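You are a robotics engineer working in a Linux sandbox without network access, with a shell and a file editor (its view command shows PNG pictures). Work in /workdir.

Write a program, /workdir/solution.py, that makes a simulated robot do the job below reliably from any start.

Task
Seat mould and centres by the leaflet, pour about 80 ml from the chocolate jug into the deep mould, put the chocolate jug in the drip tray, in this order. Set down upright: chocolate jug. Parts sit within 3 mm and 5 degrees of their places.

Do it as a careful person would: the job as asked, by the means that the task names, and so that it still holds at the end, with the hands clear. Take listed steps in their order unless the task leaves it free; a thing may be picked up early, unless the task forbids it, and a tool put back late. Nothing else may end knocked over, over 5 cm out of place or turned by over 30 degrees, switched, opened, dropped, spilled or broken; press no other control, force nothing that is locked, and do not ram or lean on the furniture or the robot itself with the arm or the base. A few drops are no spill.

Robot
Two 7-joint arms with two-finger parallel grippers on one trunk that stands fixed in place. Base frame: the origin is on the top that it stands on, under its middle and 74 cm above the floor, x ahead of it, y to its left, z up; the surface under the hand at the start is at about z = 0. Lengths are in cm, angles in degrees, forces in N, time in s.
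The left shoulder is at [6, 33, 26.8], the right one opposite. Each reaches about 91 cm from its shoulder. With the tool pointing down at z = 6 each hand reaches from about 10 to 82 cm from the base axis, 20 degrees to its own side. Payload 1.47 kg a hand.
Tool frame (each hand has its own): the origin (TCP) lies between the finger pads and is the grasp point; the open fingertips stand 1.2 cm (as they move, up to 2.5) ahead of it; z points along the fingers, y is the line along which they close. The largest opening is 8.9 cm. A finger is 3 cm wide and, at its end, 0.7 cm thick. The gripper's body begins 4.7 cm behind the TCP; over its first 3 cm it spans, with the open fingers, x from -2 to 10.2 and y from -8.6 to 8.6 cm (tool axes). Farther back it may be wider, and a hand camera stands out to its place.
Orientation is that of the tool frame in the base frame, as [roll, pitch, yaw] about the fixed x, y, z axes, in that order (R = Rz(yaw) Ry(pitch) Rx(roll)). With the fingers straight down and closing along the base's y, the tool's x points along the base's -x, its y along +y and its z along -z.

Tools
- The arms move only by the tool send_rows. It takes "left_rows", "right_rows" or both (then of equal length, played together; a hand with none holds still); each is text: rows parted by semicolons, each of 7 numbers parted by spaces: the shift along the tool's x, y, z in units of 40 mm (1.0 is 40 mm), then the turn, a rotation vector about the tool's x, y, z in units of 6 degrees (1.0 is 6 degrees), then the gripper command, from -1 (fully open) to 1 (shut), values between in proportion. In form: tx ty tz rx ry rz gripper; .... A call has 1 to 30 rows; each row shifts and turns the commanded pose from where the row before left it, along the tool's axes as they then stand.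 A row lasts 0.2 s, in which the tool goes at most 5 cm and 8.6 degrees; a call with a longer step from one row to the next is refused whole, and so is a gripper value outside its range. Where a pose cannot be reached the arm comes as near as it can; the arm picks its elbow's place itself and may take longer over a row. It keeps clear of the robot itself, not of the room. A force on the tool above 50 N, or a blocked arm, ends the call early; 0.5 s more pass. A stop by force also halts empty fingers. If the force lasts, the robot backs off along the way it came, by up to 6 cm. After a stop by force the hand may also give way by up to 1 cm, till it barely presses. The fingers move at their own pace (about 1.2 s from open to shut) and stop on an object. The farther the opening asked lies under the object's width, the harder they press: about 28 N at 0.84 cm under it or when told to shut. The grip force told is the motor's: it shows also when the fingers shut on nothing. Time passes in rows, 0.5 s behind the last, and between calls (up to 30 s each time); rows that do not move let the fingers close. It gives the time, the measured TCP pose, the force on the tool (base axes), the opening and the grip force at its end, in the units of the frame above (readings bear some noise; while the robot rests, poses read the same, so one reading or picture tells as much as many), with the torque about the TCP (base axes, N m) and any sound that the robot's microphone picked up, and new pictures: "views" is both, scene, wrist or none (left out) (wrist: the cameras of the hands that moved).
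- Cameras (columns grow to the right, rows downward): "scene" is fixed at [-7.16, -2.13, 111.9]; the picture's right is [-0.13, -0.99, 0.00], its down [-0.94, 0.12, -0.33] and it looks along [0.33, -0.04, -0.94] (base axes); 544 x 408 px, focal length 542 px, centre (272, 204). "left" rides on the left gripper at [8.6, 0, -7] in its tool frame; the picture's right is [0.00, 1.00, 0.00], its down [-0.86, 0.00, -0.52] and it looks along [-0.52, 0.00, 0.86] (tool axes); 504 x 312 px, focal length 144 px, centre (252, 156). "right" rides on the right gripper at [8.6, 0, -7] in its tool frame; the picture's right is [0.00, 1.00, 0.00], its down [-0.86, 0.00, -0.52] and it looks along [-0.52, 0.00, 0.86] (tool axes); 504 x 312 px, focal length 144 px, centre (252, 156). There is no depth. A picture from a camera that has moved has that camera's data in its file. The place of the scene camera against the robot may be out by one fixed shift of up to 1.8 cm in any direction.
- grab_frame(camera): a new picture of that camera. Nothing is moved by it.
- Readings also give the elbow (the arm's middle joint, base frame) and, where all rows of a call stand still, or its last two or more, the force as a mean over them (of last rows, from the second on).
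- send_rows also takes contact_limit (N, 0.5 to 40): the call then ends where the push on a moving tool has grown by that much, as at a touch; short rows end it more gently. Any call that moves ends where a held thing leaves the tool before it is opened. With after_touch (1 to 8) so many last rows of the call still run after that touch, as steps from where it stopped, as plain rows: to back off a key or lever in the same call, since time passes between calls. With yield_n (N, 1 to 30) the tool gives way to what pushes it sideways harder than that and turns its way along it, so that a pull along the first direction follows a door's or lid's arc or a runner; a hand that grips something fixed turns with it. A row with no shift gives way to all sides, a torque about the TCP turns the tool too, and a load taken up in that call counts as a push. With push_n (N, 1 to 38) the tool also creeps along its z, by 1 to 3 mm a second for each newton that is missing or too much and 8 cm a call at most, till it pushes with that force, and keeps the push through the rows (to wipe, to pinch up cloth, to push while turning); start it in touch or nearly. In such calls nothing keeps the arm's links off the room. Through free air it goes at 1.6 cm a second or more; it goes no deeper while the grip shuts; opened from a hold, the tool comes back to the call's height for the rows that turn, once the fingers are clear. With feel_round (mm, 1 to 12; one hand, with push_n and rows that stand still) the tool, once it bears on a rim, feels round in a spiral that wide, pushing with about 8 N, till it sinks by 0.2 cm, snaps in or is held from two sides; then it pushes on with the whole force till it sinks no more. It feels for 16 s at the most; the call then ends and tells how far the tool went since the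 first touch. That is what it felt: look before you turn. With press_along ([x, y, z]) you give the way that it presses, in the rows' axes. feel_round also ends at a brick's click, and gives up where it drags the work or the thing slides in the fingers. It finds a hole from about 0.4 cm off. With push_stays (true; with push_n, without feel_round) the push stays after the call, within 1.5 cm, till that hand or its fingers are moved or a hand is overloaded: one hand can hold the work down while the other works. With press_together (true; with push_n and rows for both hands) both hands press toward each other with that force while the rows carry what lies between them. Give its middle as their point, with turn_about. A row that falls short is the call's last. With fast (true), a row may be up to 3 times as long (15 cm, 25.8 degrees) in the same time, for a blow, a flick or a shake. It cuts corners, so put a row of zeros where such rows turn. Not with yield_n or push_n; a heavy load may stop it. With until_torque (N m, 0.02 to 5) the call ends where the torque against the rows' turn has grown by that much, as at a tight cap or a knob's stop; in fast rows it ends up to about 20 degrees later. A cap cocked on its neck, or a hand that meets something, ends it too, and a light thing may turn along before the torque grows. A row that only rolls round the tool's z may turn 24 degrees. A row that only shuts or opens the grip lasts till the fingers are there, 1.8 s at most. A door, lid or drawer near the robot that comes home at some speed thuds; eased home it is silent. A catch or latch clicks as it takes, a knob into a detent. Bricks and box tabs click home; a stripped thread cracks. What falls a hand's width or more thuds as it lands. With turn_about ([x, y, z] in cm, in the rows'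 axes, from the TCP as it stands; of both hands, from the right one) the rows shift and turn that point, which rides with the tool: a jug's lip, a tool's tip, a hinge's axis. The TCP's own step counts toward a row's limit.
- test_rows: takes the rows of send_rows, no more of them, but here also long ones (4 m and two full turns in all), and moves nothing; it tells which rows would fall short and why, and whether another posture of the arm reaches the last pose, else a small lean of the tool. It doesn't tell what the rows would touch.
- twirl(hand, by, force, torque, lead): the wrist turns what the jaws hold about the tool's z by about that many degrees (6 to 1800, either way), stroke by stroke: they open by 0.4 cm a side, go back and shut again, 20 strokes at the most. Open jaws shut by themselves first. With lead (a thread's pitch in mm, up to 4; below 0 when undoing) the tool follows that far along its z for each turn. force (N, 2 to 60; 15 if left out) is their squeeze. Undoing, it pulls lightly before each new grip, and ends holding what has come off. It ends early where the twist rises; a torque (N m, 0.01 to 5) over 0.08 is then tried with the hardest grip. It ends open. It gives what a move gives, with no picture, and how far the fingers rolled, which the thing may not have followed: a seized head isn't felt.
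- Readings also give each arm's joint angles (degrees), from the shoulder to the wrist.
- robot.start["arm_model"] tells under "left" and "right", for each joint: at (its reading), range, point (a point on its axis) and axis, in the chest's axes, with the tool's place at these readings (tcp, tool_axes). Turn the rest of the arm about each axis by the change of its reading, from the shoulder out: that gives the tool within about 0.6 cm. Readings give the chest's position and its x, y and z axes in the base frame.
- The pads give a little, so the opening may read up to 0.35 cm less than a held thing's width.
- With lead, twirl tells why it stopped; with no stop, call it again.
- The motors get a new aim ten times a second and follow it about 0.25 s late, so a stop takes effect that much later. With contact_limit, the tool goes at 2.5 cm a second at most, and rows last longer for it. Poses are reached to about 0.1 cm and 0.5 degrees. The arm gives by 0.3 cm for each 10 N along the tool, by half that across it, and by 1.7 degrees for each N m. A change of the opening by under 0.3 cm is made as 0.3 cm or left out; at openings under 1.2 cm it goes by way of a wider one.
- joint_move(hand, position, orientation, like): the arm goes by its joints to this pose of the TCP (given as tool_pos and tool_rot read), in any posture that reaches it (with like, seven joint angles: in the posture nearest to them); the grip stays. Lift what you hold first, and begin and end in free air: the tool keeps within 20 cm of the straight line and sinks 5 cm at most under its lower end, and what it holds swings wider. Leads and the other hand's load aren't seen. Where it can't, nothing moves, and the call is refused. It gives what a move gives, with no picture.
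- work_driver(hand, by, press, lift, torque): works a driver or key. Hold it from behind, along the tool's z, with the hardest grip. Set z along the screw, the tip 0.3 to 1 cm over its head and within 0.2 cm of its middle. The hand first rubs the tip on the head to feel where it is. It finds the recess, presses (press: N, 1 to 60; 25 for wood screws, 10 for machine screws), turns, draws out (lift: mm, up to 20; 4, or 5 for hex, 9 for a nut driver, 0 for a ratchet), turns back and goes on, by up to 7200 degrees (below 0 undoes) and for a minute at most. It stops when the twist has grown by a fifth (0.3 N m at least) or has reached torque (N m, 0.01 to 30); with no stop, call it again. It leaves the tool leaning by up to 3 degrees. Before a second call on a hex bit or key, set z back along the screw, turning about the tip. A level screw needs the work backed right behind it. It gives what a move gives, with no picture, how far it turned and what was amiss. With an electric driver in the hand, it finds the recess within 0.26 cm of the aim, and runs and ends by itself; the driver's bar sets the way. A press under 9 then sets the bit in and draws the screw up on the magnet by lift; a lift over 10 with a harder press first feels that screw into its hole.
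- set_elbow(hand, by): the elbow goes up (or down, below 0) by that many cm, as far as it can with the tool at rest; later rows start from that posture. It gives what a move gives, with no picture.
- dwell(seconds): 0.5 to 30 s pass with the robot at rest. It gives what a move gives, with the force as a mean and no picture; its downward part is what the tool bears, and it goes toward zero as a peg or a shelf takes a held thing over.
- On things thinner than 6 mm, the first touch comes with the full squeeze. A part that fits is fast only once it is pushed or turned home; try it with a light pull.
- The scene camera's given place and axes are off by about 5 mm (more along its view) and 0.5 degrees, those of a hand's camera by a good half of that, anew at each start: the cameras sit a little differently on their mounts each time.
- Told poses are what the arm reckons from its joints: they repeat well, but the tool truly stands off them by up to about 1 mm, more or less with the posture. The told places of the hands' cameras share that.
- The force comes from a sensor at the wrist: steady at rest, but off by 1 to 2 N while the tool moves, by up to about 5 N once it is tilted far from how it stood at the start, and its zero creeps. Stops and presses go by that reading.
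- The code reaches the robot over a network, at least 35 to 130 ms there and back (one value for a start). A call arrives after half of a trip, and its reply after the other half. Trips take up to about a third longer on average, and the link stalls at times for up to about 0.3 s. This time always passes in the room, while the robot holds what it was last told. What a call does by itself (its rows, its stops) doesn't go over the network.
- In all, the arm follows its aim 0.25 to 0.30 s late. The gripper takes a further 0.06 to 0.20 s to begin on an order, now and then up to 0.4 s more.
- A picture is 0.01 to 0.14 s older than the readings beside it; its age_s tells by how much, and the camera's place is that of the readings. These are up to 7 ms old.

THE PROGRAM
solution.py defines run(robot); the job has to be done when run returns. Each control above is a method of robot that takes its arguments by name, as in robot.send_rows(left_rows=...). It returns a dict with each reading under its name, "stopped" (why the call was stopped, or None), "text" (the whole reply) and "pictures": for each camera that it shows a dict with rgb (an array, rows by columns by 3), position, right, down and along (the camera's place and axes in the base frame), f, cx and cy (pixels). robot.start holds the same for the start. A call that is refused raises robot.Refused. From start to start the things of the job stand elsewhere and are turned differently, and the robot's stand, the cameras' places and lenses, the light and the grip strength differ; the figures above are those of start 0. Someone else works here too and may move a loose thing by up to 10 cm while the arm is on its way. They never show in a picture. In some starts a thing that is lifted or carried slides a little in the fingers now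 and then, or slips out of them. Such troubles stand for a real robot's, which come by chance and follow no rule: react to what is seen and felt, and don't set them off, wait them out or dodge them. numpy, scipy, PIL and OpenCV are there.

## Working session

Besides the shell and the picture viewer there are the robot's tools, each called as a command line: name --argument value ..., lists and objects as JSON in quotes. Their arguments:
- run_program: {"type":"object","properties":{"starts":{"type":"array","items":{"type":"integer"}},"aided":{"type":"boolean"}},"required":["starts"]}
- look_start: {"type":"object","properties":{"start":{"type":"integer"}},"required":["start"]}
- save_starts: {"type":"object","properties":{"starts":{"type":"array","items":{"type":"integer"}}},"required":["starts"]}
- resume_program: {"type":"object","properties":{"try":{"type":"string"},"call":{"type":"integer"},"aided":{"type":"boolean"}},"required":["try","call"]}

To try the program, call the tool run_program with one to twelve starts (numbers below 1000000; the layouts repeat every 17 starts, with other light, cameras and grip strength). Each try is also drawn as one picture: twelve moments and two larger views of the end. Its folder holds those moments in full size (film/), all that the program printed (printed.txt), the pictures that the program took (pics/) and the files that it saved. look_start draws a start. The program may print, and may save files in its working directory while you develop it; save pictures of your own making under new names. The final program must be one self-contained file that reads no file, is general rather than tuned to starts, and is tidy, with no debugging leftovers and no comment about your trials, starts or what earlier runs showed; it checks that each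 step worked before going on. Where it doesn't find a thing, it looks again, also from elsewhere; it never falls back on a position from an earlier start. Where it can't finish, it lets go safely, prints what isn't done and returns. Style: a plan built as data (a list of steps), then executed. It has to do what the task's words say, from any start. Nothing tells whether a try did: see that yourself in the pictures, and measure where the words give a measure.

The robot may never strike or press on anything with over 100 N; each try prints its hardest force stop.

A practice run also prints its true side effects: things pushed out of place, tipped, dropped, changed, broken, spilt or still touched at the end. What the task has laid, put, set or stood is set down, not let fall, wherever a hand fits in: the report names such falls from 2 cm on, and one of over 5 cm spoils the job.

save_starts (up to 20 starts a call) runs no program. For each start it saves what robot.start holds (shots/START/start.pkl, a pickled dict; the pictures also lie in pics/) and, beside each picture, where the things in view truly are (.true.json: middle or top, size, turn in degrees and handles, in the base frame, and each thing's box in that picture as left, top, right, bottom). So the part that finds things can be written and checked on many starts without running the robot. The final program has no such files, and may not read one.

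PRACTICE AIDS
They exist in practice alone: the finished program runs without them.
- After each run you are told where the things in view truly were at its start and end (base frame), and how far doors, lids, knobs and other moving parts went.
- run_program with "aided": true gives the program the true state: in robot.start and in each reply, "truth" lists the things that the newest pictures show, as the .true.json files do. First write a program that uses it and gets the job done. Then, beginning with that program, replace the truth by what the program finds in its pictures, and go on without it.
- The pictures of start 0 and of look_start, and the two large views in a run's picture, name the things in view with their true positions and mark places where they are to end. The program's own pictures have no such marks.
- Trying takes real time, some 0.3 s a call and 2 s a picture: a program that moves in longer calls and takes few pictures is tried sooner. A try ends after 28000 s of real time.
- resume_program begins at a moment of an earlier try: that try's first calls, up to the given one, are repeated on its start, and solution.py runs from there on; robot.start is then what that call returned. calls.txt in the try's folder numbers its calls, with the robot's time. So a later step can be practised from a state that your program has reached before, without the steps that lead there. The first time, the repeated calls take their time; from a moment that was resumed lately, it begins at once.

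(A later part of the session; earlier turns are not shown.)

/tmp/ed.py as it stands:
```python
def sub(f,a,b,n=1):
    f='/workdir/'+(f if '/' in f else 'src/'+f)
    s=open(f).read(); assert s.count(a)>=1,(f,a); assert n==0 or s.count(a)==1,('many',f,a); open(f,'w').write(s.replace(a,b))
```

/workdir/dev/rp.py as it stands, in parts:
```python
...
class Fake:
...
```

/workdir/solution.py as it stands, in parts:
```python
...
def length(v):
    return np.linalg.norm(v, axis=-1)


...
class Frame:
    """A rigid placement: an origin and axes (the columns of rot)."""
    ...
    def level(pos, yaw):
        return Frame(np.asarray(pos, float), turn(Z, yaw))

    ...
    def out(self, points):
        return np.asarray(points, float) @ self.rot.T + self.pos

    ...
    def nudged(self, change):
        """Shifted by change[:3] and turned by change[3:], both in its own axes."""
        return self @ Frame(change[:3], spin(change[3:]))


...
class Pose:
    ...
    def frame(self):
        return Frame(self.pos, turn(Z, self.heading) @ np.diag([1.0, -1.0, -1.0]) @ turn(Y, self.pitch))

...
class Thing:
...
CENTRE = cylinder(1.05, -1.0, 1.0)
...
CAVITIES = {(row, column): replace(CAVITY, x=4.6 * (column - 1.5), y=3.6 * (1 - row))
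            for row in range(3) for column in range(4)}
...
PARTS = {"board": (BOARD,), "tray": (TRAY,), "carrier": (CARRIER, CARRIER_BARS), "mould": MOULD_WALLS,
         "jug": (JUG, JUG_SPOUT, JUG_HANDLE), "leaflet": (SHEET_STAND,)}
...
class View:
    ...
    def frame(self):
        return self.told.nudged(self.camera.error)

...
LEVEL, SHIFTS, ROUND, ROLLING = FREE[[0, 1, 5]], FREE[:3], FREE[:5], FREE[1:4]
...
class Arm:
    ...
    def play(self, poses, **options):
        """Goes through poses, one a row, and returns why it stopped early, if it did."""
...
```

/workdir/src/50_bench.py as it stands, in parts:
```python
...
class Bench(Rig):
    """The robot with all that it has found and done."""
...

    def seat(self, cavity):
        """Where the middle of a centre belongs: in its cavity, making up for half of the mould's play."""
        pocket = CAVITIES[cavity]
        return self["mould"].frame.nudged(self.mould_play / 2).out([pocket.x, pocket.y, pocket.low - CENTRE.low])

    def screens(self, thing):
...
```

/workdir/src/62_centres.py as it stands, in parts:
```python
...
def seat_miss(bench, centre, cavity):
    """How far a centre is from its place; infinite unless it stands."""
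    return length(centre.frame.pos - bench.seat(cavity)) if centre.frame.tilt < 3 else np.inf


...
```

```bash
cd /workdir && cat src/64_jug.py; cat build.sh; cat dev/ed.py
```

```text
# ---------------------------------------------------------------- the jug

GRIP_HEIGHT, JUG_HOVER = 6.5, 7.0
LIP = np.array([2.82 + SPOUT_LENGTH, 0.0, JUG.high])
MOST_TILT = 89.9
JUG_AREA = np.pi * JUG_BORE ** 2
CLINGING = 14.5  # what stays in a tilted jug beyond the level of its lip
TRAY_LEEWAY = Prism(5.0, 3.0, -1.0, 1.0, 0.8)  # where on the tray's floor the jug's axis may stand
ANY_SLANT = tuple(itertools.product((0, 180, 30, -30, 150, 210), (0, 20, 35)))  # turn and pitch of grips
POURING_SLANTS = ((0, 25), (0, 35), (0, 45), (0, 55))
ROUNDABOUT = 20.0  # the cost of a way on which the jug would have to swing high


def kept_at(tilt):
    """How much chocolate stays in the jug at a tilt."""
    across = np.linspace(-JUG_BORE, JUG_BORE, 200)
    depths = np.maximum(JUG.high - JUG_FLOOR - (JUG_BORE - across) * np.tan(np.radians(tilt)), 0)
    return CLINGING + np.trapezoid(2 * depths * np.sqrt(JUG_BORE ** 2 - across ** 2), across)


def tilt_keeping(amount):
    return brentq(lambda tilt: kept_at(tilt) - amount, 1, MOST_TILT) if amount > kept_at(MOST_TILT) else MOST_TILT


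def jug_grip(jug, turned, pitch):
    return Pose(jug.out(GRIP_HEIGHT * Z), jug.yaw + turned, pitch)


def pouring_poses(bench, hold, heading, tilts=(0, 10, 25, 40, 65, MOST_TILT)):
    """Poses that tilt the jug from beside the carrier, its lip coming over the middle as low as the centres allow."""
    carrier, spheres, poses = bench["carrier"].frame, hand_spheres(2 * JUG.corner), []
    aside = brentq(lambda by: flat_distance([CARRIER], -by * toward(heading - carrier.yaw)) - 4.5, 0, 30) - LIP[0]
    for tilt in tilts:
        rot = turn(Z, heading) @ turn(Y, tilt)
        jug = Frame(carrier.pos - aside * ramp(tilt, 40, 10) * toward(heading) - rot @ LIP, rot)
        pose = holding_at(jug, hold)
        lowest = min(underside(bench["jug"], jug), (pose.frame.out(spheres[:, :3])[:, 2] - spheres[:, 3]).min())
        poses.append(pose.raised(CARRYING_HEIGHT - lowest))
    return poses


def cheapest_first(bench, arm, hold, ways):
    """Sorts the (cost, poses) that can be done, counting how far the wrist has to turn to get there."""
    twist = arm.twist(holding_at(bench["jug"].frame, hold))
    ways = ((cost + abs(arm.twist(poses[0]) - twist) / 200, poses) for cost, poses in ways if cost < np.inf)
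    return sorted(ways, key=lambda way: way[0])


def tray_ways(bench, arm, hold):
    """The (cost, poses) of standing the jug in the tray."""
    tray, ways = bench["tray"].frame, []
    outward = arm.azimuth(tray.pos)
    for twist, short in itertools.product(range(-150, 151, 30), (0, 1.0, 1.8, 2.5, 3.2)):
        heading = outward + twist
        axis = tray.pos + 0.9 * toward(heading) - short * toward(outward)
        if TRAY_LEEWAY.distance(tray.into(axis)) < 0:
            pose = holding_at(Frame.level(at_height(axis, TRAY_FLOOR), heading), hold)
            ways.append((arm.toil(pose, FULL_OPENING, (bench["jug"],), 0.5) + short / 2,
                         [pose.raised(JUG_CARRYING_HEIGHT - TRAY_FLOOR), pose]))
    return cheapest_first(bench, arm, hold, ways)


def pouring_ways(bench, arm, hold):
    """The (cost, poses) of tilting the jug, which had best begin above the bare table and go on to the tray."""
    jug, ways = bench["jug"], []
    later = min([4.0] + [cost for cost, _ in tray_ways(bench, arm, hold)])
    for twist in range(-120, 121, 20):
        poses = pouring_poses(bench, hold, arm.azimuth(bench["carrier"].frame.pos) + twist)
        below = at_height(poses[0].frame.out(hold.pos), 0.5)
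        if (arm.room(frames_of(poses), 2 * JUG.corner, (jug,)) > 0.8 and bench.inland(below) > 4
                and arm.posture_for(poses[0], poses[1:]) is not None):
            crowding = ramp(bench.gaps(below, (TABLE, jug)), 4.5, 2.5)
            ways.append((arm.effort(poses[0], poses[-1]) + crowding + later, poses))
    return cheapest_first(bench, arm, hold, ways)


def plain_way(arm, grip, ways):
    """The cheapest of some (cost, poses) to which rows lead straight on from a grip, with the poses on the way."""
    for cost, poses in ways[:10]:
        lifted = replace(grip, pos=at_height(grip.pos, poses[0].pos[2]))
        onward = [lifted, *paced(arm.sweep(lifted, poses[0]), STEADY), *poses[1:]]
        posture = arm.posture_for(grip.raised(JUG_HOVER), [grip, *onward])
        if posture is not None and arm.model.strain(posture) < MOST_EFFORT:
            return cost, onward
    return ROUNDABOUT + min((cost for cost, _ in ways), default=np.inf), []


def grip_jug(bench, arm, grip, turned, onward=()):
    """Grips the jug round its body, looking before and after, and lifts it."""
    jug = bench["jug"]
    arm.grip(FULL_OPENING)
    arm.go(grip.raised(JUG_HOVER), [grip, *onward])
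    for _ in range(2):
        bench.check_place("jug", arm.look(), SHIFTS, 1.0)
        if arm.feel(jug_grip(jug.frame, turned, grip.pitch), 3.0, 0.5):
            raise Setback("a finger met something by the jug")
    arm.grip(0.0)
    arm.take(jug)
    check_grip(arm)
    arm.measure_jug()
    lift(arm)


def jug_grips(bench, slants):
    """Every (cost, arm, grip, turned) by which the jug can be gripped at one of some (turned, pitch)."""
    for arm, (turned, pitch) in itertools.product(bench.arms, slants):
        grip = jug_grip(bench["jug"].frame, turned, pitch)
        toil = arm.toil(grip, FULL_OPENING, (), 0.3) + arm.effort(grip.raised(JUG_HOVER)) / 4
        if toil < np.inf:
            yield toil, arm, grip, turned


def turn_jug(bench):
    """Stands the jug on a free place with its handle toward the arm, if it can."""
    jug = bench["jug"]
    ways = list(jug_grips(bench, ANY_SLANT))
    for arm, grip, turned in filter(None, (bench.choose(ways) for _ in ways)):
        hold = grip.frame.inverse() @ jug.frame
        goals = resting_poses(bench, arm, jug, hold, grip.pitch, 7.5, turned + np.array([0, 30, -30]))
        if goals:
            grip_jug(bench, arm, grip, turned)
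            set_down(arm, handiest(bench, arm, goals))
            return


def take_jug(bench, slants, ways):
    """Picks the jug up so that it has a plain way on, of ways(bench, arm, hold); turns it first if there is none."""
    for dearest in (ROUNDABOUT, np.inf, np.inf):
        bench.locate("jug", 16)
        options = []
        for toil, arm, grip, turned in jug_grips(bench, slants):
            cost, onward = plain_way(arm, grip, ways(bench, arm, grip.frame.inverse() @ bench["jug"].frame))
            options.append((toil + cost + abs(grip.pitch - 45) / 30, arm, grip, turned, onward))
        option = bench.choose(option for option in options if option[0] < dearest)
        if option:
            grip_jug(bench, *option)
            return option[0]
        turn_jug(bench)
    raise Setback("there is no fit grip on the jug")


def carry_jug(arm, ways):
    """Brings the jug to the first pose of one of some (cost, poses), for choice by a low way; returns those poses."""
    low_ways = (way for ceiling in (12, 16) for way in ways[:12] if arm.row_way(way[1][0], way[1][1:], ceiling))
    for _, poses in itertools.islice(itertools.chain(low_ways, ways), 8):
        with suppress(Blocked):
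            arm.go(poses[0], poses[1:])
            return poses
    raise Setback("there is no way on for the jug")


def contents(view, jug):
    """How much chocolate a view shows in a jug that is upright at about a frame; nan if it shows none."""
    found = slid_jug(view, jug)
    level = chocolate_level(view, found.frame) if found.support > LEAST_SUPPORT["jug"] else None
    return np.nan if level is None else JUG_AREA * (level - JUG_FLOOR)


def gauge(bench):
    """How much chocolate is in the standing jug, from two looks into it that agree."""
    bench.locate("jug", 16)
    jug, amounts = bench["jug"].frame, []
    for distance, pitch in ((11, 10), (10.5, 2), (12, 18), (14, 10)):
        amount = contents(bench.observe(jug.out(JUG.high * Z), distance, pitch=pitch), jug)
        for other in amounts:
            if abs(amount - other) < 8:
                return (amount + other) / 2
        amounts.append(amount)
    raise Setback("the level in the jug cannot be made out")


def tip_jug(bench, arm, onset, tilt):
    """Tilts the jug, slowly from where it is about to run, lets it run dry and drip off, and rights it."""
    bench.check_place("carrier", arm.look())
    rising, running = (pouring_poses(bench, arm.hold, arm.held.frame.yaw, np.linspace(a, b, 12))
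                       for a, b in ((0, onset), (onset, tilt)))
    arm.line(rising[0], GENTLE)
    try:
        arm.escort(as_path(rising))
        arm.follow(as_path(running), SLOW)
        bench.dwell(12.0)
        arm.follow(as_path(running[::-1]), GENTLE)
        bench.dwell(2.0)
        arm.escort(as_path(rising[::-1]))
    except Setback:
        arm.rise(max(CARRYING_HEIGHT + 1 - underside(arm.held, arm.held.frame), 0), GENTLE)
        arm.line(rising[0].raised(max(CARRYING_HEIGHT - underside(arm.held, rising[0].frame @ arm.hold), 0)), GENTLE)
        raise


def pour(bench, amount, leeway):
    """Tilts the jug just so far that the rest stays in, unless all but some leeway of the amount has run out."""
    fill = gauge(bench)
    if bench.first_fill is None and fill < amount:
        raise Setback("the jug seems to hold too little")
    bench.first_fill = bench.first_fill or fill
    rest, untouched = max(bench.first_fill - amount, CLINGING), fill > bench.first_fill - 8
    if fill < rest + leeway:
        print(f"About {bench.first_fill - fill:.0f} of {bench.first_fill:.0f} ml are poured.")
        return
    if untouched and bench.mould_in_doubt:
        refind_mould(bench)
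    bench.locate("carrier", 26)
    bench.locate("tray", 20)
    arm = take_jug(bench, POURING_SLANTS, pouring_ways)
    carry_jug(arm, pouring_ways(bench, arm, arm.hold))
    if untouched:
        check_mould(bench, arm.look())
    tip_jug(bench, arm, tilt_keeping(bench.first_fill) - 8, tilt_keeping(rest))
    bench.dwell(3.0)
    if not contents(arm.look().past_fingers(), arm.held.frame) < rest + 28:
        raise Setback("the picture does not show that enough has run out of the jug")


def jug_is_in_tray(bench):
    jug, tray = bench["jug"], bench["tray"]
    return (bench.measure(tray, [bench.locate("jug", 16)])
            and TRAY_LEEWAY.distance(tray.frame.into(at_height(jug.frame.pos, 0))) < 0.5)


def stand_jug_in_tray(bench):
    arm = next((arm for arm in bench.arms if arm.held), None)
    if arm and plain_way(arm, arm.pose, tray_ways(bench, arm, arm.hold))[0] > ROUNDABOUT:
        put_back(bench, arm)
    if not (arm and arm.held):
        if jug_is_in_tray(bench):
            return
        bench.locate("tray", 20)
        arm = take_jug(bench, ANY_SLANT + POURING_SLANTS, tray_ways)
    set_down(arm, carry_jug(arm, tray_ways(bench, arm, arm.hold))[-1])
    if not jug_is_in_tray(bench):
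        raise Setback("the jug does not stand in the tray")
#!/bin/bash
cd /workdir
python3 - "$@" <<'P'
import sys,glob
parts=[open(f).read().strip('\n') for f in sorted(glob.glob('src/*.py'))]
open('sol.py','w').write('\n\n\n'.join(parts)+'\n')
parts+=[open(f).read().strip('\n') for f in sys.argv[1:]]
open('solution.py','w').write('\n\n\n'.join(parts)+'\n')
P
python3 -m py_compile solution.py
def sub(f,a,b,n=1):
    f='/workdir/'+(f if '/' in f else 'src/'+f)
    s=open(f).read(); assert s.count(a)>=1,(f,a); assert n==0 or s.count(a)==1,('many',f,a); open(f,'w').write(s.replace(a,b))
```

```bash
cd /workdir && cat > /tmp/e.py <<'EOF'
from ed import sub
sub('50_bench.py','''    def seat(self, cavity):
        """Where the middle of a centre belongs: in its cavity, making up for half of the mould's play."""
        pocket = CAVITIES[cavity]
        return self["mould"].frame.nudged(self.mould_play / 2).out([pocket.x, pocket.y, pocket.low - CENTRE.low])
''','''    def seat(self, cavity, part=0.5):
        """Where the middle of a centre belongs: in its cavity, making up for a part of the mould's play."""
        pocket = CAVITIES[cavity]
        return self["mould"].frame.nudged(part * self.mould_play).out([pocket.x, pocket.y, pocket.low - CENTRE.low])
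''')
sub('62_centres.py','''    """How far a centre is from its place; infinite unless it stands."""
    return length(centre.frame.pos - bench.seat(cavity)) if centre.frame.tilt < 3 else np.inf
''','''    """How far a centre is from its place, a little more where the mould's play adds to it; infinite if it leans."""
    in_mould, between, on_carrier = (length(centre.frame.pos - bench.seat(cavity, part)) for part in (0, 0.5, 1))
    return np.clip(max(in_mould, on_carrier) - 0.06, between, between + 0.05) if centre.frame.tilt < 3 else np.inf
''')
EOF
./py /tmp/e.py && ./build.sh && diff final_064.py solution.py; cp solution.py final_066.py; md5sum solution.py; awk 'length>120' solution.py | wc -l
cat > /tmp/t.py <<'EOF'
from rp import *
b=Bench(Fake(0)); b.things.append(Thing('mould',Frame.level([28.16,4.18,.55],167.9),PARTS['mould']))
b.mould_play=np.array([-.12,.1,0])@LEVEL
for off in([-.2,.15],[-.06,.05],[0,0],[.1,.1],[.05,.17]):
    p=CAVITIES[2,2]; c=Thing('marzipan',Frame.level(b['mould'].frame.out([p.x+off[0],p.y+off[1],p.low+1]),0),(CENTRE,))
    print(off,round(float(length(c.frame.pos-b.seat((2,2)))),3),round(float(seat_miss(b,c,(2,2))),3))
EOF
./py /tmp/t.py
```

```text
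1490,1491c1490,1491
<     def seat(self, cavity):
<         """Where the middle of a centre belongs: in its cavity, making up for half of the mould's play."""
---
>     def seat(self, cavity, part=0.5):
>         """Where the middle of a centre belongs: in its cavity, making up for a part of the mould's play."""
1493c1493
<         return self["mould"].frame.nudged(self.mould_play / 2).out([pocket.x, pocket.y, pocket.low - CENTRE.low])
---
>         return self["mould"].frame.nudged(part * self.mould_play).out([pocket.x, pocket.y, pocket.low - CENTRE.low])
1960,1961c1960,1962
<     """How far a centre is from its place; infinite unless it stands."""
<     return length(centre.frame.pos - bench.seat(cavity)) if centre.frame.tilt < 3 else np.inf
---
>     """How far a centre is from its place, a little more where the mould's play adds to it; infinite if it leans."""
>     in_mould, between, on_carrier = (length(centre.frame.pos - bench.seat(cavity, part)) for part in (0, 0.5, 1))
>     return np.clip(max(in_mould, on_carrier) - 0.06, between, between + 0.05) if centre.frame.tilt < 3 else np.inf
38cf569fdf566333a65d0ab091bc6a54  solution.py
0
[-0.2, 0.15] 0.172 0.19
[-0.06, 0.05] 0.0 0.018
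[0, 0] 0.078 0.096
[0.1, 0.1] 0.168 0.168
[0.05, 0.17] 0.163 0.163
```

run_program --starts '[999983,5062,5063,5064,5065,5066,5067,5068,5069,5070,5071,5072]'

```text
start 999983: the program ran to its end; ended at 777 s after 519 calls; force stops 0; side effects: none; picture: runs/066_start999983/film.png
truly, at the start (base frame, cm): steel carrier middle [28.2, 4.2, 0.7], turned 169.0 degrees; deep mould middle [50.2, -25.6, 3.0], turned -77.0 degrees; marshmallow centre middle [42.4, 49.3, 1.0], turned -44.0 degrees; biscuit centre middle [42.2, 44.5, 1.8], turned 74.0 degrees; marzipan centre middle [59.4, 40.0, 1.0], turned 2.0 degrees; biscuit centre middle [39.9, 38.6, 1.8], turned -3.0 degrees; marzipan centre middle [46.7, 37.6, 1.8], turned -66.0 degrees; marshmallow centre middle [34.8, 36.6, 1.8], turned -90.0 degrees; marshmallow centre middle [34.8, 31.4, 1.8], turned -90.0 degrees; marzipan centre middle [57.5, 28.7, 1.0], turned -130.0 degrees; biscuit centre middle [40.0, 31.4, 1.8], turned -90.0 degrees; marzipan centre middle [58.1, 10.9, 1.0], turned 155.0 degrees; biscuit centre middle [48.9, 11.5, 1.0], turned 134.0 degrees; marshmallow centre middle [34.2, 24.9, 1.8], turned -16.0 degrees; chocolate jug middle [27.6, -20.6, 4.3], turned -1.0 degrees; drip tray top [27.6, -37.4, 0.4], turned -56.0 degrees
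truly, at the end (base frame, cm): steel carrier middle [28.2, 4.2, 0.7], turned 169.0 degrees; deep mould middle [28.1, 4.2, 1.5], turned -11.0 degrees; marshmallow centre middle [35.6, 6.3, 1.9], turned -134.0 degrees; biscuit centre middle [22.1, 9.0, 1.9], turned 1.0 degrees; marzipan centre middle [26.6, 8.1, 1.9], turned -43.0 degrees; biscuit centre middle [31.1, 7.3, 1.9], turned -64.0 degrees; marzipan centre middle [21.4, 5.4, 1.9], turned -154.0 degrees; marzipan centre middle [34.9, 2.7, 1.9], turned -175.0 degrees; biscuit centre middle [25.3, 1.1, 1.9], turned -151.0 degrees; marzipan centre middle [29.7, 0.2, 1.9], turned 110.0 degrees; biscuit centre middle [34.1, -0.8, 1.9], turned 105.0 degrees; marshmallow centre middle [20.7, 2.1, 1.9], turned -16.0 degrees; chocolate jug middle [28.2, -36.8, 4.7], turned 47.0 degrees; drip tray top [27.6, -37.4, 0.4], turned -56.0 degrees; mould rest middle [50.1, -25.6, 1.0], turned -77.0 degrees; white board middle [40.0, 34.0, 0.4], turned -90.0 degrees
seat a marzipan centre in row 2, place 4: the left arm was stopped: stopped in row 1 (left hand): the held thing left the tool; the commanded pose is now the measured one
seat a marzipan centre in row 3, place 3: the left arm was stopped: stopped in row 1 (left hand): the held thing left the tool; the commanded pose is now the measured one
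About 77 of 98 ml are poured.
All done.

start 5062: the program ran to its end; ended at 758 s after 484 calls; force stops 0; side effects: none; picture: runs/066_start5062/film.png
truly, at the start (base frame, cm): steel carrier middle [41.1, 8.4, 0.7], turned -88.0 degrees; deep mould middle [49.1, -21.6, 3.0], turned -68.0 degrees; marshmallow centre middle [28.8, 45.9, 1.8], turned -111.0 degrees; biscuit centre middle [33.7, 44.0, 1.8], turned -111.0 degrees; marzipan centre middle [54.0, 43.9, 1.0], turned -159.0 degrees; biscuit centre middle [31.8, 39.1, 1.8], turned -111.0 degrees; marzipan centre middle [39.8, 36.9, 1.8], turned 86.0 degrees; marshmallow centre middle [26.9, 41.0, 1.8], turned -111.0 degrees; marshmallow centre middle [23.4, 35.3, 1.8], turned 117.0 degrees; marzipan centre middle [46.7, 32.4, 1.0], turned 76.0 degrees; biscuit centre middle [34.6, 35.9, 1.8], turned -74.0 degrees; marzipan centre middle [53.6, 13.4, 1.0], turned 24.0 degrees; biscuit centre middle [27.5, 30.4, 1.8], turned 109.0 degrees; marshmallow centre middle [23.1, 31.4, 1.8], turned -111.0 degrees; chocolate jug middle [17.3, -15.8, 4.3], turned -144.0 degrees; drip tray top [30.1, -36.5, 0.4], turned -79.0 degrees
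truly, at the end (base frame, cm): steel carrier middle [41.1, 8.4, 0.7], turned -88.0 degrees; deep mould middle [41.1, 8.5, 1.5], turned -88.0 degrees; marshmallow centre middle [44.9, 1.7, 1.9], turned 173.0 degrees; biscuit centre middle [44.5, 15.5, 1.9], turned -156.0 degrees; marzipan centre middle [44.7, 10.9, 1.9], turned 156.0 degrees; biscuit centre middle [44.7, 6.3, 1.9], turned -156.0 degrees; marzipan centre middle [40.9, 15.3, 1.9], turned 55.0 degrees; marshmallow centre middle [41.0, 10.8, 1.9], turned -141.0 degrees; marzipan centre middle [41.4, 1.6, 1.9], turned 30.0 degrees; biscuit centre middle [37.5, 10.6, 1.9], turned -119.0 degrees; biscuit centre middle [37.8, 1.6, 1.9], turned 79.0 degrees; marshmallow centre middle [37.3, 15.2, 1.9], turned -111.0 degrees; chocolate jug middle [29.5, -36.1, 4.7], turned 139.0 degrees; drip tray top [30.1, -36.6, 0.4], turned -79.0 degrees; mould rest middle [49.0, -21.6, 1.0], turned -68.0 degrees; white board middle [30.8, 36.7, 0.4], turned -111.0 degrees
About 82 of 96 ml are poured.
All done.

start 5063: the program ran to its end; ended at 919 s after 574 calls; force stops 0; side effects: none; picture: runs/066_start5063/film.png
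truly, at the start (base frame, cm): steel carrier middle [26.2, -2.3, 0.7], turned 7.0 degrees; deep mould middle [46.1, -28.0, 3.0], turned -99.0 degrees; marshmallow centre middle [38.5, 44.1, 1.0], turned 86.0 degrees; biscuit centre middle [32.2, 36.5, 1.8], turned 81.0 degrees; marzipan centre middle [52.0, 34.1, 1.0], turned 97.0 degrees; biscuit centre middle [33.9, 31.6, 1.8], turned -22.0 degrees; marzipan centre middle [37.2, 29.3, 1.8], turned -89.0 degrees; marshmallow centre middle [23.4, 37.5, 1.0], turned -116.0 degrees; marshmallow centre middle [22.5, 29.2, 1.8], turned 39.0 degrees; marzipan centre middle [47.8, 29.5, 1.0], turned -137.0 degrees; biscuit centre middle [30.7, 23.6, 1.8], turned 42.0 degrees; marzipan centre middle [30.1, 14.8, 1.8], turned 81.0 degrees; biscuit centre middle [23.6, 20.3, 1.8], turned -95.0 degrees; marshmallow centre middle [15.5, 22.9, 1.0], turned 59.0 degrees; chocolate jug middle [24.9, -23.4, 4.3], turned 47.0 degrees; drip tray top [21.5, -42.2, 0.4], turned -62.0 degrees
truly, at the end (base frame, cm): steel carrier middle [26.2, -2.3, 0.7], turned 7.0 degrees; deep mould middle [26.2, -2.3, 1.5], turned 7.0 degrees; marshmallow centre middle [32.7, 2.1, 1.9], turned 11.0 degrees; biscuit centre middle [19.0, 0.5, 1.9], turned 6.0 degrees; marzipan centre middle [23.5, 1.0, 1.9], turned 38.0 degrees; biscuit centre middle [28.1, 1.4, 1.9], turned -53.0 degrees; marzipan centre middle [33.0, -1.4, 1.9], turned -104.0 degrees; marshmallow centre middle [23.9, -2.6, 1.9], turned 108.0 degrees; marshmallow centre middle [28.6, -2.0, 1.9], turned 5.0 degrees; marzipan centre middle [19.5, -3.2, 1.9], turned 163.0 degrees; biscuit centre middle [24.4, -6.2, 1.9], turned 27.0 degrees; marzipan centre middle [28.9,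 -5.6, 1.9], turned 66.0 degrees; biscuit centre middle [33.4, -5.0, 1.9], turned -125.0 degrees; marshmallow centre middle [19.9, -6.7, 1.9], turned -168.0 degrees; chocolate jug middle [22.0, -41.6, 4.7], turned 42.0 degrees; drip tray top [21.5, -42.2, 0.4], turned -62.0 degrees
seat a marshmallow centre in row 2, place 2: the marshmallow centre is no longer where it was
seat a marshmallow centre in row 2, place 2: the marshmallow centre is not to be seen where it was
About 84 of 98 ml are poured.
All done.

start 5064: the program ran to its end; ended at 795 s after 523 calls; force stops 0; side effects: none; picture: runs/066_start5064/film.png
truly, at the start (base frame, cm): steel carrier middle [21.8, -6.8, 0.7], turned -161.0 degrees; deep mould middle [45.1, -33.0, 3.0], turned -90.0 degrees; marshmallow centre middle [45.2, 36.2, 1.0], turned -173.0 degrees; biscuit centre middle [34.8, 43.1, 1.0], turned -174.0 degrees; marzipan centre middle [54.2, 30.4, 1.8], turned 8.0 degrees; biscuit centre middle [48.2, 24.4, 1.8], turned 103.0 degrees; marzipan centre middle [55.3, 22.5, 1.8], turned 150.0 degrees; marshmallow centre middle [16.5, 30.2, 1.0], turned 26.0 degrees; marshmallow centre middle [25.2, 12.4, 1.0], turned -15.0 degrees; marzipan centre middle [54.5, 18.4, 1.8], turned 108.0 degrees; biscuit centre middle [49.5, 20.2, 1.8], turned -147.0 degrees; marzipan centre middle [53.6, 11.2, 1.8], turned 58.0 degrees; biscuit centre middle [33.7, 11.2, 1.0], turned -146.0 degrees; marshmallow centre middle [23.7, 19.1, 1.0], turned -70.0 degrees; chocolate jug middle [31.3, -25.5, 4.3], turned 106.0 degrees; drip tray top [23.3, -42.2, 0.4], turned -103.0 degrees
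truly, at the end (base frame, cm): steel carrier middle [21.8, -6.8, 0.7], turned -161.0 degrees; deep mould middle [21.8, -6.7, 1.5], turned 19.0 degrees; biscuit centre middle [14.3, -5.5, 1.9], turned 83.0 degrees; marzipan centre middle [18.5, -4.0, 1.9], turned -68.0 degrees; marzipan centre middle [15.4, -8.9, 1.9], turned 90.0 degrees; marshmallow centre middle [19.8, -7.4, 1.9], turned 76.0 degrees; marshmallow centre middle [16.6, -12.3, 1.9], turned -45.0 degrees; marzipan centre middle [28.4, -4.5, 1.9], turned 61.0 degrees; biscuit centre middle [20.9, -10.8, 1.9], turned 154.0 degrees; marzipan centre middle [25.2, -9.4, 1.9], turned 42.0 degrees; biscuit centre middle [29.5, -8.0, 1.9], turned -160.0 degrees; marshmallow centre middle [24.1, -6.1, 1.9], turned -86.0 degrees; chocolate jug middle [23.1, -41.5, 4.7], turned 103.0 degrees; drip tray top [23.3, -42.2, 0.4], turned -103.0 degrees; mould rest middle [45.0, -33.0, 1.0], turned -90.0 degrees; white board middle [46.9, 21.1, 0.4], turned -93.0 degrees
seat a marshmallow centre in row 1, place 4: the marshmallow centre is no longer where it was
seat a marshmallow centre in row 1, place 4: the marshmallow centre is not to be seen where it was
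About 87 of 94 ml are poured.
All done.

start 5065: the program ran to its end; ended at 834 s after 529 calls; force stops 0; side effects: none; picture: runs/066_start5065/film.png
truly, at the start (base frame, cm): steel carrier middle [28.1, -4.0, 0.7], turned 4.0 degrees; deep mould middle [41.5, -31.9, 3.0], turned -86.0 degrees; marshmallow centre middle [26.2, 43.5, 1.0], turned -171.0 degrees; biscuit centre middle [30.5, 38.3, 1.8], turned -83.0 degrees; marzipan centre middle [36.8, 44.7, 1.0], turned -168.0 degrees; biscuit centre middle [31.1, 33.1, 1.8], turned -83.0 degrees; marzipan centre middle [44.7, 25.9, 1.0], turned 6.0 degrees; marshmallow centre middle [23.1, 29.4, 1.8], turned -100.0 degrees; marshmallow centre middle [28.5, 24.8, 1.8], turned 109.0 degrees; marzipan centre middle [49.5, 24.9, 1.0], turned -153.0 degrees; biscuit centre middle [31.7, 28.0, 1.8], turned -83.0 degrees; marzipan centre middle [40.5, 8.9, 1.0], turned 99.0 degrees; biscuit centre middle [44.4, 3.1, 1.0], turned -147.0 degrees; marshmallow centre middle [33.4, 10.0, 1.0], turned -96.0 degrees; chocolate jug middle [21.5, -23.4, 4.3], turned 59.0 degrees; drip tray top [23.5, -38.7, 0.4], turned -61.0 degrees
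truly, at the end (base frame, cm): steel carrier middle [28.1, -4.0, 0.7], turned 4.0 degrees; deep mould middle [28.1, -4.1, 1.5], turned 4.0 degrees; marshmallow centre middle [34.6, 0.0, 1.9], turned 0.0 degrees; biscuit centre middle [21.0, -1.0, 1.9], turned -160.0 degrees; marzipan centre middle [25.5, -0.7, 1.9], turned -35.0 degrees; biscuit centre middle [30.1, -0.4, 1.9], turned -98.0 degrees; marzipan centre middle [34.8, -3.6, 1.9], turned -38.0 degrees; marshmallow centre middle [25.9, -4.2, 1.9], turned -114.0 degrees; marshmallow centre middle [30.5, -4.0, 1.9], turned 78.0 degrees; marzipan centre middle [21.3, -4.6, 1.9], turned 147.0 degrees; biscuit centre middle [26.2, -7.8, 1.9], turned -99.0 degrees; marzipan centre middle [30.6, -7.6, 1.9], turned 68.0 degrees; biscuit centre middle [35.1, -7.2, 1.9], turned -162.0 degrees; marshmallow centre middle [21.6, -8.2, 1.9], turned -126.0 degrees; chocolate jug middle [23.7, -38.0, 4.7], turned 74.0 degrees; drip tray top [23.5, -38.7, 0.4], turned -61.0 degrees
pour 80 ml into the mould: the jug has slid in the hand
About 72 of 96 ml are poured.
All done.

start 5066: the program ran to its end; ended at 921 s after 596 calls; force stops 0; side effects: none; picture: runs/066_start5066/film.png
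truly, at the start (base frame, cm): steel carrier middle [20.7, -8.2, 0.7], turned 9.0 degrees; deep mould middle [46.6, -37.2, 3.0], turned -82.0 degrees; marshmallow centre middle [24.6, 34.8, 1.0], turned -32.0 degrees; biscuit centre middle [42.3, 38.3, 1.3], turned -122.0 degrees; marzipan centre middle [49.6, 38.6, 1.0], turned 179.0 degrees; biscuit centre middle [43.8, 28.7, 1.8], turned 21.0 degrees; marzipan centre middle [52.6, 26.8, 1.8], turned 75.0 degrees; marshmallow centre middle [35.1, 28.6, 1.0], turned -89.0 degrees; marshmallow centre middle [23.2, 10.4, 1.0], turned -125.0 degrees; marzipan centre middle [49.8, 22.5, 1.8], turned 76.0 degrees; biscuit centre middle [42.9, 23.7, 1.8], turned 46.0 degrees; marzipan centre middle [40.9, 2.8, 1.0], turned 42.0 degrees; biscuit centre middle [50.2, 9.4, 1.0], turned 78.0 degrees; marshmallow centre middle [18.5, 11.3, 1.0], turned -159.0 degrees; chocolate jug middle [26.2, -27.4, 4.3], turned -128.0 degrees; drip tray top [26.7, -43.1, 0.4], turned -73.0 degrees
truly, at the end (base frame, cm): steel carrier middle [20.7, -8.2, 0.7], turned 9.0 degrees; deep mould middle [20.7, -8.2, 1.5], turned 9.0 degrees; marshmallow centre middle [26.9, -3.5, 1.9], turned -48.0 degrees; biscuit centre middle [13.4, -5.9, 1.9], turned 95.0 degrees; marzipan centre middle [17.8, -5.1, 1.9], turned 0.0 degrees; biscuit centre middle [22.4, -4.3, 1.9], turned -39.0 degrees; marzipan centre middle [13.9, -9.3, 1.9], turned -1.0 degrees; marshmallow centre middle [18.4, -8.6, 1.9], turned 161.0 degrees; marshmallow centre middle [14.4, -12.9, 1.9], turned -156.0 degrees; marzipan centre middle [27.5, -7.1, 1.9], turned 30.0 degrees; biscuit centre middle [19.0, -12.1, 1.9], turned -14.0 degrees; marzipan centre middle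 [23.5, -11.5, 1.9], turned 11.0 degrees; biscuit centre middle [28.1, -10.7, 1.9], turned 48.0 degrees; marshmallow centre middle [22.9, -7.9, 1.9], turned -174.0 degrees; chocolate jug middle [26.9, -42.4, 4.7], turned 76.0 degrees; drip tray top [26.8, -43.1, 0.4], turned -73.0 degrees
seat a marzipan centre in row 3, place 3: the left arm was stopped: stopped in row 1 (left hand): the held thing left the tool; the commanded pose is now the measured one
About 76 of 97 ml are poured.
All done.

start 5067: the program ran to its end; ended at 727 s after 471 calls; force stops 0; side effects: none; picture: runs/066_start5067/film.png
truly, at the start (base frame, cm): steel carrier middle [27.8, -8.6, 0.7], turned 170.0 degrees; deep mould middle [48.8, -34.1, 3.0], turned -89.0 degrees; marshmallow centre middle [22.7, 33.8, 1.8], turned -74.0 degrees; biscuit centre middle [27.7, 35.3, 1.8], turned -74.0 degrees; marzipan centre middle [34.6, 43.0, 1.0], turned 10.0 degrees; biscuit centre middle [32.7, 31.0, 1.8], turned -95.0 degrees; marzipan centre middle [60.2, 20.1, 1.0], turned 32.0 degrees; marshmallow centre middle [24.1, 28.8, 1.8], turned -74.0 degrees; marshmallow centre middle [25.5, 23.8, 1.8], turned -74.0 degrees; marzipan centre middle [36.7, 27.7, 1.8], turned 47.0 degrees; biscuit centre middle [31.2, 21.6, 1.8], turned 42.0 degrees; marzipan centre middle [46.3, -1.0, 1.0], turned -177.0 degrees; biscuit centre middle [42.7, 10.5, 1.0], turned 117.0 degrees; marshmallow centre middle [26.2, 16.0, 1.8], turned 142.0 degrees; chocolate jug middle [35.2, -27.1, 4.3], turned -128.0 degrees; drip tray top [27.4, -47.9, 0.4], turned -114.0 degrees
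truly, at the end (base frame, cm): steel carrier middle [27.8, -8.6, 0.7], turned 170.0 degrees; deep mould middle [27.9, -8.5, 1.5], turned -10.0 degrees; marshmallow centre middle [35.1, -6.2, 1.9], turned -120.0 degrees; biscuit centre middle [21.8, -3.9, 1.9], turned -88.0 degrees; marzipan centre middle [26.3, -4.7, 1.9], turned -46.0 degrees; biscuit centre middle [30.7, -5.4, 1.9], turned -109.0 degrees; marzipan centre middle [21.2, -7.4, 1.9], turned -149.0 degrees; marshmallow centre middle [25.6, -8.2, 1.9], turned -89.0 degrees; marshmallow centre middle [30.2, -8.9, 1.9], turned -102.0 degrees; marzipan centre middle [34.6, -9.8, 1.9], turned 3.0 degrees; biscuit centre middle [25.0, -11.7, 1.9], turned 28.0 degrees; marzipan centre middle [29.6, -12.5, 1.9], turned -136.0 degrees; biscuit centre middle [34.0, -13.2, 1.9], turned 104.0 degrees; marshmallow centre middle [20.5, -11.0, 1.9], turned 127.0 degrees; chocolate jug middle [27.0, -48.6, 4.7], turned -126.0 degrees; drip tray top [27.5, -48.0, 0.4], turned -114.0 degrees
seat a marzipan centre in row 1, place 2: the marzipan centre is no longer where it was
seat a marzipan centre in row 1, place 2: the marzipan centre is not to be seen where it was
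About 84 of 96 ml are poured.
All done.

start 5068: the program ran to its end; ended at 903 s after 579 calls; force stops 0; side effects: none; picture: runs/066_start5068/film.png
truly, at the start (base frame, cm): steel carrier middle [27.9, 4.9, 0.7], turned 144.0 degrees; deep mould middle [50.8, -27.2, 3.0], turned -107.0 degrees; marshmallow centre middle [29.2, 44.5, 1.0], turned 80.0 degrees; biscuit centre middle [40.4, 42.3, 1.8], turned -88.0 degrees; marzipan centre middle [48.3, 45.6, 1.8], turned 91.0 degrees; biscuit centre middle [40.5, 37.1, 1.8], turned -88.0 degrees; marzipan centre middle [54.4, 42.8, 1.0], turned 17.0 degrees; marshmallow centre middle [29.6, 35.8, 1.0], turned 91.0 degrees; marshmallow centre middle [34.6, 30.2, 1.8], turned 37.0 degrees; marzipan centre middle [51.7, 30.6, 1.0], turned -95.0 degrees; biscuit centre middle [40.7, 31.9, 1.8], turned -88.0 degrees; marzipan centre middle [50.8, 9.7, 1.0], turned -22.0 degrees; biscuit centre middle [43.1, 24.6, 1.8], turned 169.0 degrees; marshmallow centre middle [35.2, 24.2, 1.8], turned -171.0 degrees; chocolate jug middle [21.4, -17.0, 4.3], turned 179.0 degrees; drip tray top [29.9, -35.8, 0.4], turned -54.0 degrees
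truly, at the end (base frame, cm): steel carrier middle [27.9, 4.9, 0.7], turned 144.0 degrees; deep mould middle [27.9, 4.8, 1.5], turned -36.0 degrees; marshmallow centre middle [35.5, 3.7, 1.9], turned -40.0 degrees; biscuit centre middle [24.4, 11.7, 1.9], turned -163.0 degrees; marzipan centre middle [22.2, 8.7, 1.9], turned 16.0 degrees; biscuit centre middle [31.9, 6.4, 1.9], turned -151.0 degrees; marzipan centre middle [28.1, 9.0, 1.9], turned -43.0 degrees; marshmallow centre middle [26.1, 6.1, 1.9], turned 37.0 degrees; marshmallow centre middle [29.9, 3.5, 1.9], turned 23.0 degrees; marzipan centre middle [33.5, 0.8, 1.9], turned -167.0 degrees; biscuit centre middle [23.9, 3.3, 1.9], turned -151.0 degrees; marzipan centre middle [27.6, 0.6, 1.9], turned -51.0 degrees; biscuit centre middle [31.4, -2.0, 1.9], turned 126.0 degrees; marshmallow centre middle [20.3, 5.9, 1.9], turned -172.0 degrees; chocolate jug middle [30.5, -35.2, 4.7], turned 50.0 degrees; drip tray top [29.9, -35.8, 0.4], turned -54.0 degrees
pour 80 ml into the mould: the jug has slid in the hand
About 79 of 96 ml are poured.
About 81 of 96 ml are poured.
All done.

start 5069: the program ran to its end; ended at 1088 s after 661 calls; force stops 0; side effects: none; picture: runs/066_start5069/film.png
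truly, at the start (base frame, cm): steel carrier middle [29.5, -1.2, 0.7], turned 95.0 degrees; deep mould middle [42.9, -31.8, 3.0], turned -84.0 degrees; marshmallow centre middle [22.4, 43.6, 1.0], turned -81.0 degrees; biscuit centre middle [29.3, 48.5, 1.0], turned -31.0 degrees; marzipan centre middle [58.1, 39.6, 1.0], turned 114.0 degrees; biscuit centre middle [26.7, 33.9, 1.8], turned 52.0 degrees; marzipan centre middle [36.0, 27.3, 1.8], turned -127.0 degrees; marshmallow centre middle [19.2, 30.2, 1.0], turned 86.0 degrees; marshmallow centre middle [18.2, 24.3, 1.0], turned 85.0 degrees; marzipan centre middle [36.3, 23.2, 1.8], turned -49.0 degrees; biscuit centre middle [31.1, 22.9, 1.8], turned 176.0 degrees; marzipan centre middle [42.3, 23.9, 1.0], turned -27.0 degrees; biscuit centre middle [28.0, 16.4, 1.8], turned 167.0 degrees; marshmallow centre middle [18.5, 19.2, 1.0], turned 85.0 degrees; chocolate jug middle [22.5, -25.3, 4.3], turned 140.0 degrees; drip tray top [28.4, -43.8, 0.4], turned -91.0 degrees
truly, at the end (base frame, cm): steel carrier middle [29.5, -1.2, 0.7], turned 95.0 degrees; deep mould middle [29.6, -1.2, 1.5], turned -85.0 degrees; marshmallow centre middle [33.8, -7.7, 1.9], turned -163.0 degrees; biscuit centre middle [33.3, -3.2, 1.9], turned 23.0 degrees; chocolate jug middle [29.0, -43.2, 4.7], turned 46.0 degrees; drip tray top [28.4, -43.8, 0.4], turned -91.0 degrees; mould rest middle [42.9, -31.8, 1.0], turned -84.0 degrees; leaflet middle [59.8, 7.4, 13.3], turned -88.0 degrees; white board middle [29.2, 27.1, 0.4], turned -94.0 degrees; drip tray middle [28.4, -43.8, 0.6], turned -91.0 degrees
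seat a marshmallow centre in row 1, place 4: the marshmallow centre is no longer where it was
seat a marshmallow centre in row 1, place 4: the marshmallow centre is not to be seen where it was
stand the jug in the drip tray: the jug has slid in the hand
About 86 of 98 ml are poured.
All done.

start 5070: the program ran to its end; ended at 684 s after 444 calls; force stops 0; side effects: none; picture: runs/066_start5070/film.png
truly, at the start (base frame, cm): steel carrier middle [41.8, 2.7, 0.7], turned -107.0 degrees; deep mould middle [45.9, -30.5, 3.0], turned -94.0 degrees; marshmallow centre middle [28.9, 44.8, 1.0], turned 87.0 degrees; biscuit centre middle [44.5, 46.0, 1.8], turned -103.0 degrees; marzipan centre middle [52.4, 43.7, 1.8], turned -108.0 degrees; biscuit centre middle [43.7, 39.4, 1.8], turned -38.0 degrees; marzipan centre middle [48.4, 39.8, 1.8], turned -103.0 degrees; marshmallow centre middle [21.4, 30.6, 1.0], turned 128.0 degrees; marshmallow centre middle [31.2, 37.4, 1.0], turned -96.0 degrees; marzipan centre middle [45.7, 34.0, 1.8], turned -31.0 degrees; biscuit centre middle [42.2, 35.9, 1.8], turned -103.0 degrees; marzipan centre middle [46.0, 29.6, 1.8], turned -103.0 degrees; biscuit centre middle [41.0, 30.8, 1.8], turned -103.0 degrees; marshmallow centre middle [25.5, 7.8, 1.0], turned -126.0 degrees; chocolate jug middle [22.1, -20.4, 4.3], turned 140.0 degrees; drip tray top [28.4, -36.9, 0.4], turned -82.0 degrees
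truly, at the end (base frame, cm): steel carrier middle [41.8, 2.7, 0.7], turned -107.0 degrees; deep mould middle [41.9, 2.7, 1.5], turned -107.0 degrees; marshmallow centre middle [43.3, -5.0, 1.9], turned 10.0 degrees; biscuit centre middle [47.3, 8.2, 1.9], turned -147.0 degrees; marzipan centre middle [45.9, 3.8, 1.9], turned -152.0 degrees; biscuit centre middle [44.7, -0.6, 1.9], turned -83.0 degrees; marzipan centre middle [44.0, 9.2, 1.9], turned -148.0 degrees; marshmallow centre middle [41.2, 0.5, 1.9], turned 98.0 degrees; marshmallow centre middle [42.5, 4.8, 1.9], turned 126.0 degrees; marzipan centre middle [39.8, -4.0, 1.9], turned -75.0 degrees; biscuit centre middle [39.1, 5.9, 1.9], turned -102.0 degrees; marzipan centre middle [37.7, 1.5, 1.9], turned -147.0 degrees; biscuit centre middle [36.4, -2.9, 1.9], turned -147.0 degrees; marshmallow centre middle [40.5, 10.3, 1.9], turned -141.0 degrees; chocolate jug middle [27.8, -36.4, 4.7], turned 137.0 degrees; drip tray top [28.4, -36.9, 0.4], turned -82.0 degrees
About 84 of 96 ml are poured.
All done.

start 5071: the program ran to its end; ended at 697 s after 449 calls; force stops 0; side effects: none; picture: runs/066_start5071/film.png
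truly, at the start (base frame, cm): steel carrier middle [48.0, -14.9, 0.7], turned -15.0 degrees; deep mould middle [71.7, 12.5, 3.0], turned -1.0 degrees; marshmallow centre middle [11.2, 12.2, 1.0], turned -32.0 degrees; biscuit centre middle [19.0, 12.5, 1.0], turned -99.0 degrees; marzipan centre middle [1.0, 9.1, 1.0], turned 63.0 degrees; biscuit centre middle [16.9, -2.0, 1.8], turned -2.0 degrees; marzipan centre middle [19.6, 3.6, 1.8], turned 24.0 degrees; marshmallow centre middle [16.7, -7.1, 1.8], turned -2.0 degrees; marshmallow centre middle [23.3, -9.6, 1.8], turned -55.0 degrees; marzipan centre middle [31.8, 9.6, 1.0], turned -4.0 degrees; biscuit centre middle [22.1, -2.1, 1.8], turned -2.0 degrees; marzipan centre middle [26.1, 4.6, 1.8], turned 164.0 degrees; biscuit centre middle [26.6, -4.6, 1.8], turned -106.0 degrees; marshmallow centre middle [28.1, -10.7, 1.8], turned 136.0 degrees; chocolate jug middle [67.4, -2.4, 4.3], turned -94.0 degrees; drip tray top [87.8, -7.8, 0.4], turned 17.0 degrees
truly, at the end (base frame, cm): steel carrier middle [48.0, -14.9, 0.7], turned -15.0 degrees; deep mould middle [48.1, -14.8, 1.5], turned -15.0 degrees; marshmallow centre middle [40.4, -16.5, 1.9], turned -92.0 degrees; biscuit centre middle [53.8, -20.0, 1.9], turned -159.0 degrees; marzipan centre middle [49.3, -18.8, 1.9], turned 34.0 degrees; biscuit centre middle [44.9, -17.7, 1.9], turned 13.0 degrees; marzipan centre middle [54.6, -16.5, 1.9], turned -21.0 degrees; marshmallow centre middle [50.2, -15.4, 1.9], turned 27.0 degrees; marshmallow centre middle [45.9, -14.2, 1.9], turned -40.0 degrees; marzipan centre middle [46.8, -10.8, 1.9], turned -33.0 degrees; biscuit centre middle [51.2, -12.0, 1.9], turned 13.0 degrees; marzipan centre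 middle [41.5, -13.0, 1.9], turned 133.0 degrees; biscuit centre middle [42.3, -9.5, 1.9], turned -90.0 degrees; marshmallow centre middle [55.8, -13.1, 1.9], turned 151.0 degrees; chocolate jug middle [87.1, -8.0, 4.7], turned -163.0 degrees; drip tray top [87.8, -7.8, 0.4], turned 17.0 degrees
About 79 of 96 ml are poured.
All done.

start 5072: the program ran to its end; ended at 1034 s after 625 calls; force stops 0; side effects: none; picture: runs/066_start5072/film.png
truly, at the start (base frame, cm): steel carrier middle [25.6, -9.4, 0.7], turned 163.0 degrees; deep mould middle [36.3, -44.3, 3.0], turned -88.0 degrees; marshmallow centre middle [26.8, 25.8, 1.8], turned -58.0 degrees; biscuit centre middle [32.1, 34.5, 1.0], turned 60.0 degrees; marzipan centre middle [25.7, 39.5, 1.0], turned 83.0 degrees; biscuit centre middle [28.6, 21.2, 1.8], turned -89.0 degrees; marzipan centre middle [47.8, 24.0, 1.0], turned 90.0 degrees; marshmallow centre middle [9.3, 10.9, 1.0], turned -101.0 degrees; marshmallow centre middle [23.5, 15.9, 1.8], turned -89.0 degrees; marzipan centre middle [49.1, 18.1, 1.0], turned 99.0 degrees; biscuit centre middle [31.7, 16.1, 1.8], turned 133.0 degrees; marzipan centre middle [37.1, 5.3, 1.0], turned 8.0 degrees; biscuit centre middle [31.6, 8.6, 1.8], turned 119.0 degrees; marshmallow centre middle [18.3, 8.7, 1.0], turned 94.0 degrees; chocolate jug middle [22.0, -28.6, 4.3], turned 154.0 degrees; drip tray top [15.8, -50.5, 0.4], turned -63.0 degrees
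truly, at the end (base frame, cm): steel carrier middle [25.6, -9.4, 0.7], turned 163.0 degrees; deep mould middle [25.6, -9.5, 1.5], turned -16.0 degrees; marshmallow centre middle [33.2, -7.9, 1.9], turned -87.0 degrees; biscuit centre middle [20.1, -4.1, 1.9], turned -14.0 degrees; marzipan centre middle [24.4, -5.4, 1.9], turned 30.0 degrees; biscuit centre middle [28.7, -6.6, 1.9], turned -105.0 degrees; marzipan centre middle [19.1, -7.5, 1.9], turned 29.0 degrees; marshmallow centre middle [23.4, -8.8, 1.9], turned -132.0 degrees; marshmallow centre middle [27.7, -10.1, 1.9], turned -119.0 degrees; marzipan centre middle [32.2, -11.4, 1.9], turned 99.0 degrees; biscuit centre middle [22.4, -12.2, 1.9], turned 103.0 degrees; marzipan centre middle [26.7, -13.5, 1.9], turned -71.0 degrees; biscuit centre middle [31.1, -14.7, 1.9], turned 104.0 degrees; marshmallow centre middle [18.0, -10.9, 1.9], turned 33.0 degrees; chocolate jug middle [16.0, -51.3, 4.7], turned -90.0 degrees; drip tray top [15.8, -50.5, 0.4], turned -63.0 degrees
seat a marshmallow centre in row 1, place 4: the marshmallow centre is not where it should be between the fingers
seat a marzipan centre in row 3, place 3: the left arm was stopped: stopped in row 1 (left hand): the held thing left the tool; the commanded pose is now the measured one
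About 82 of 96 ml are poured.
All done.
```

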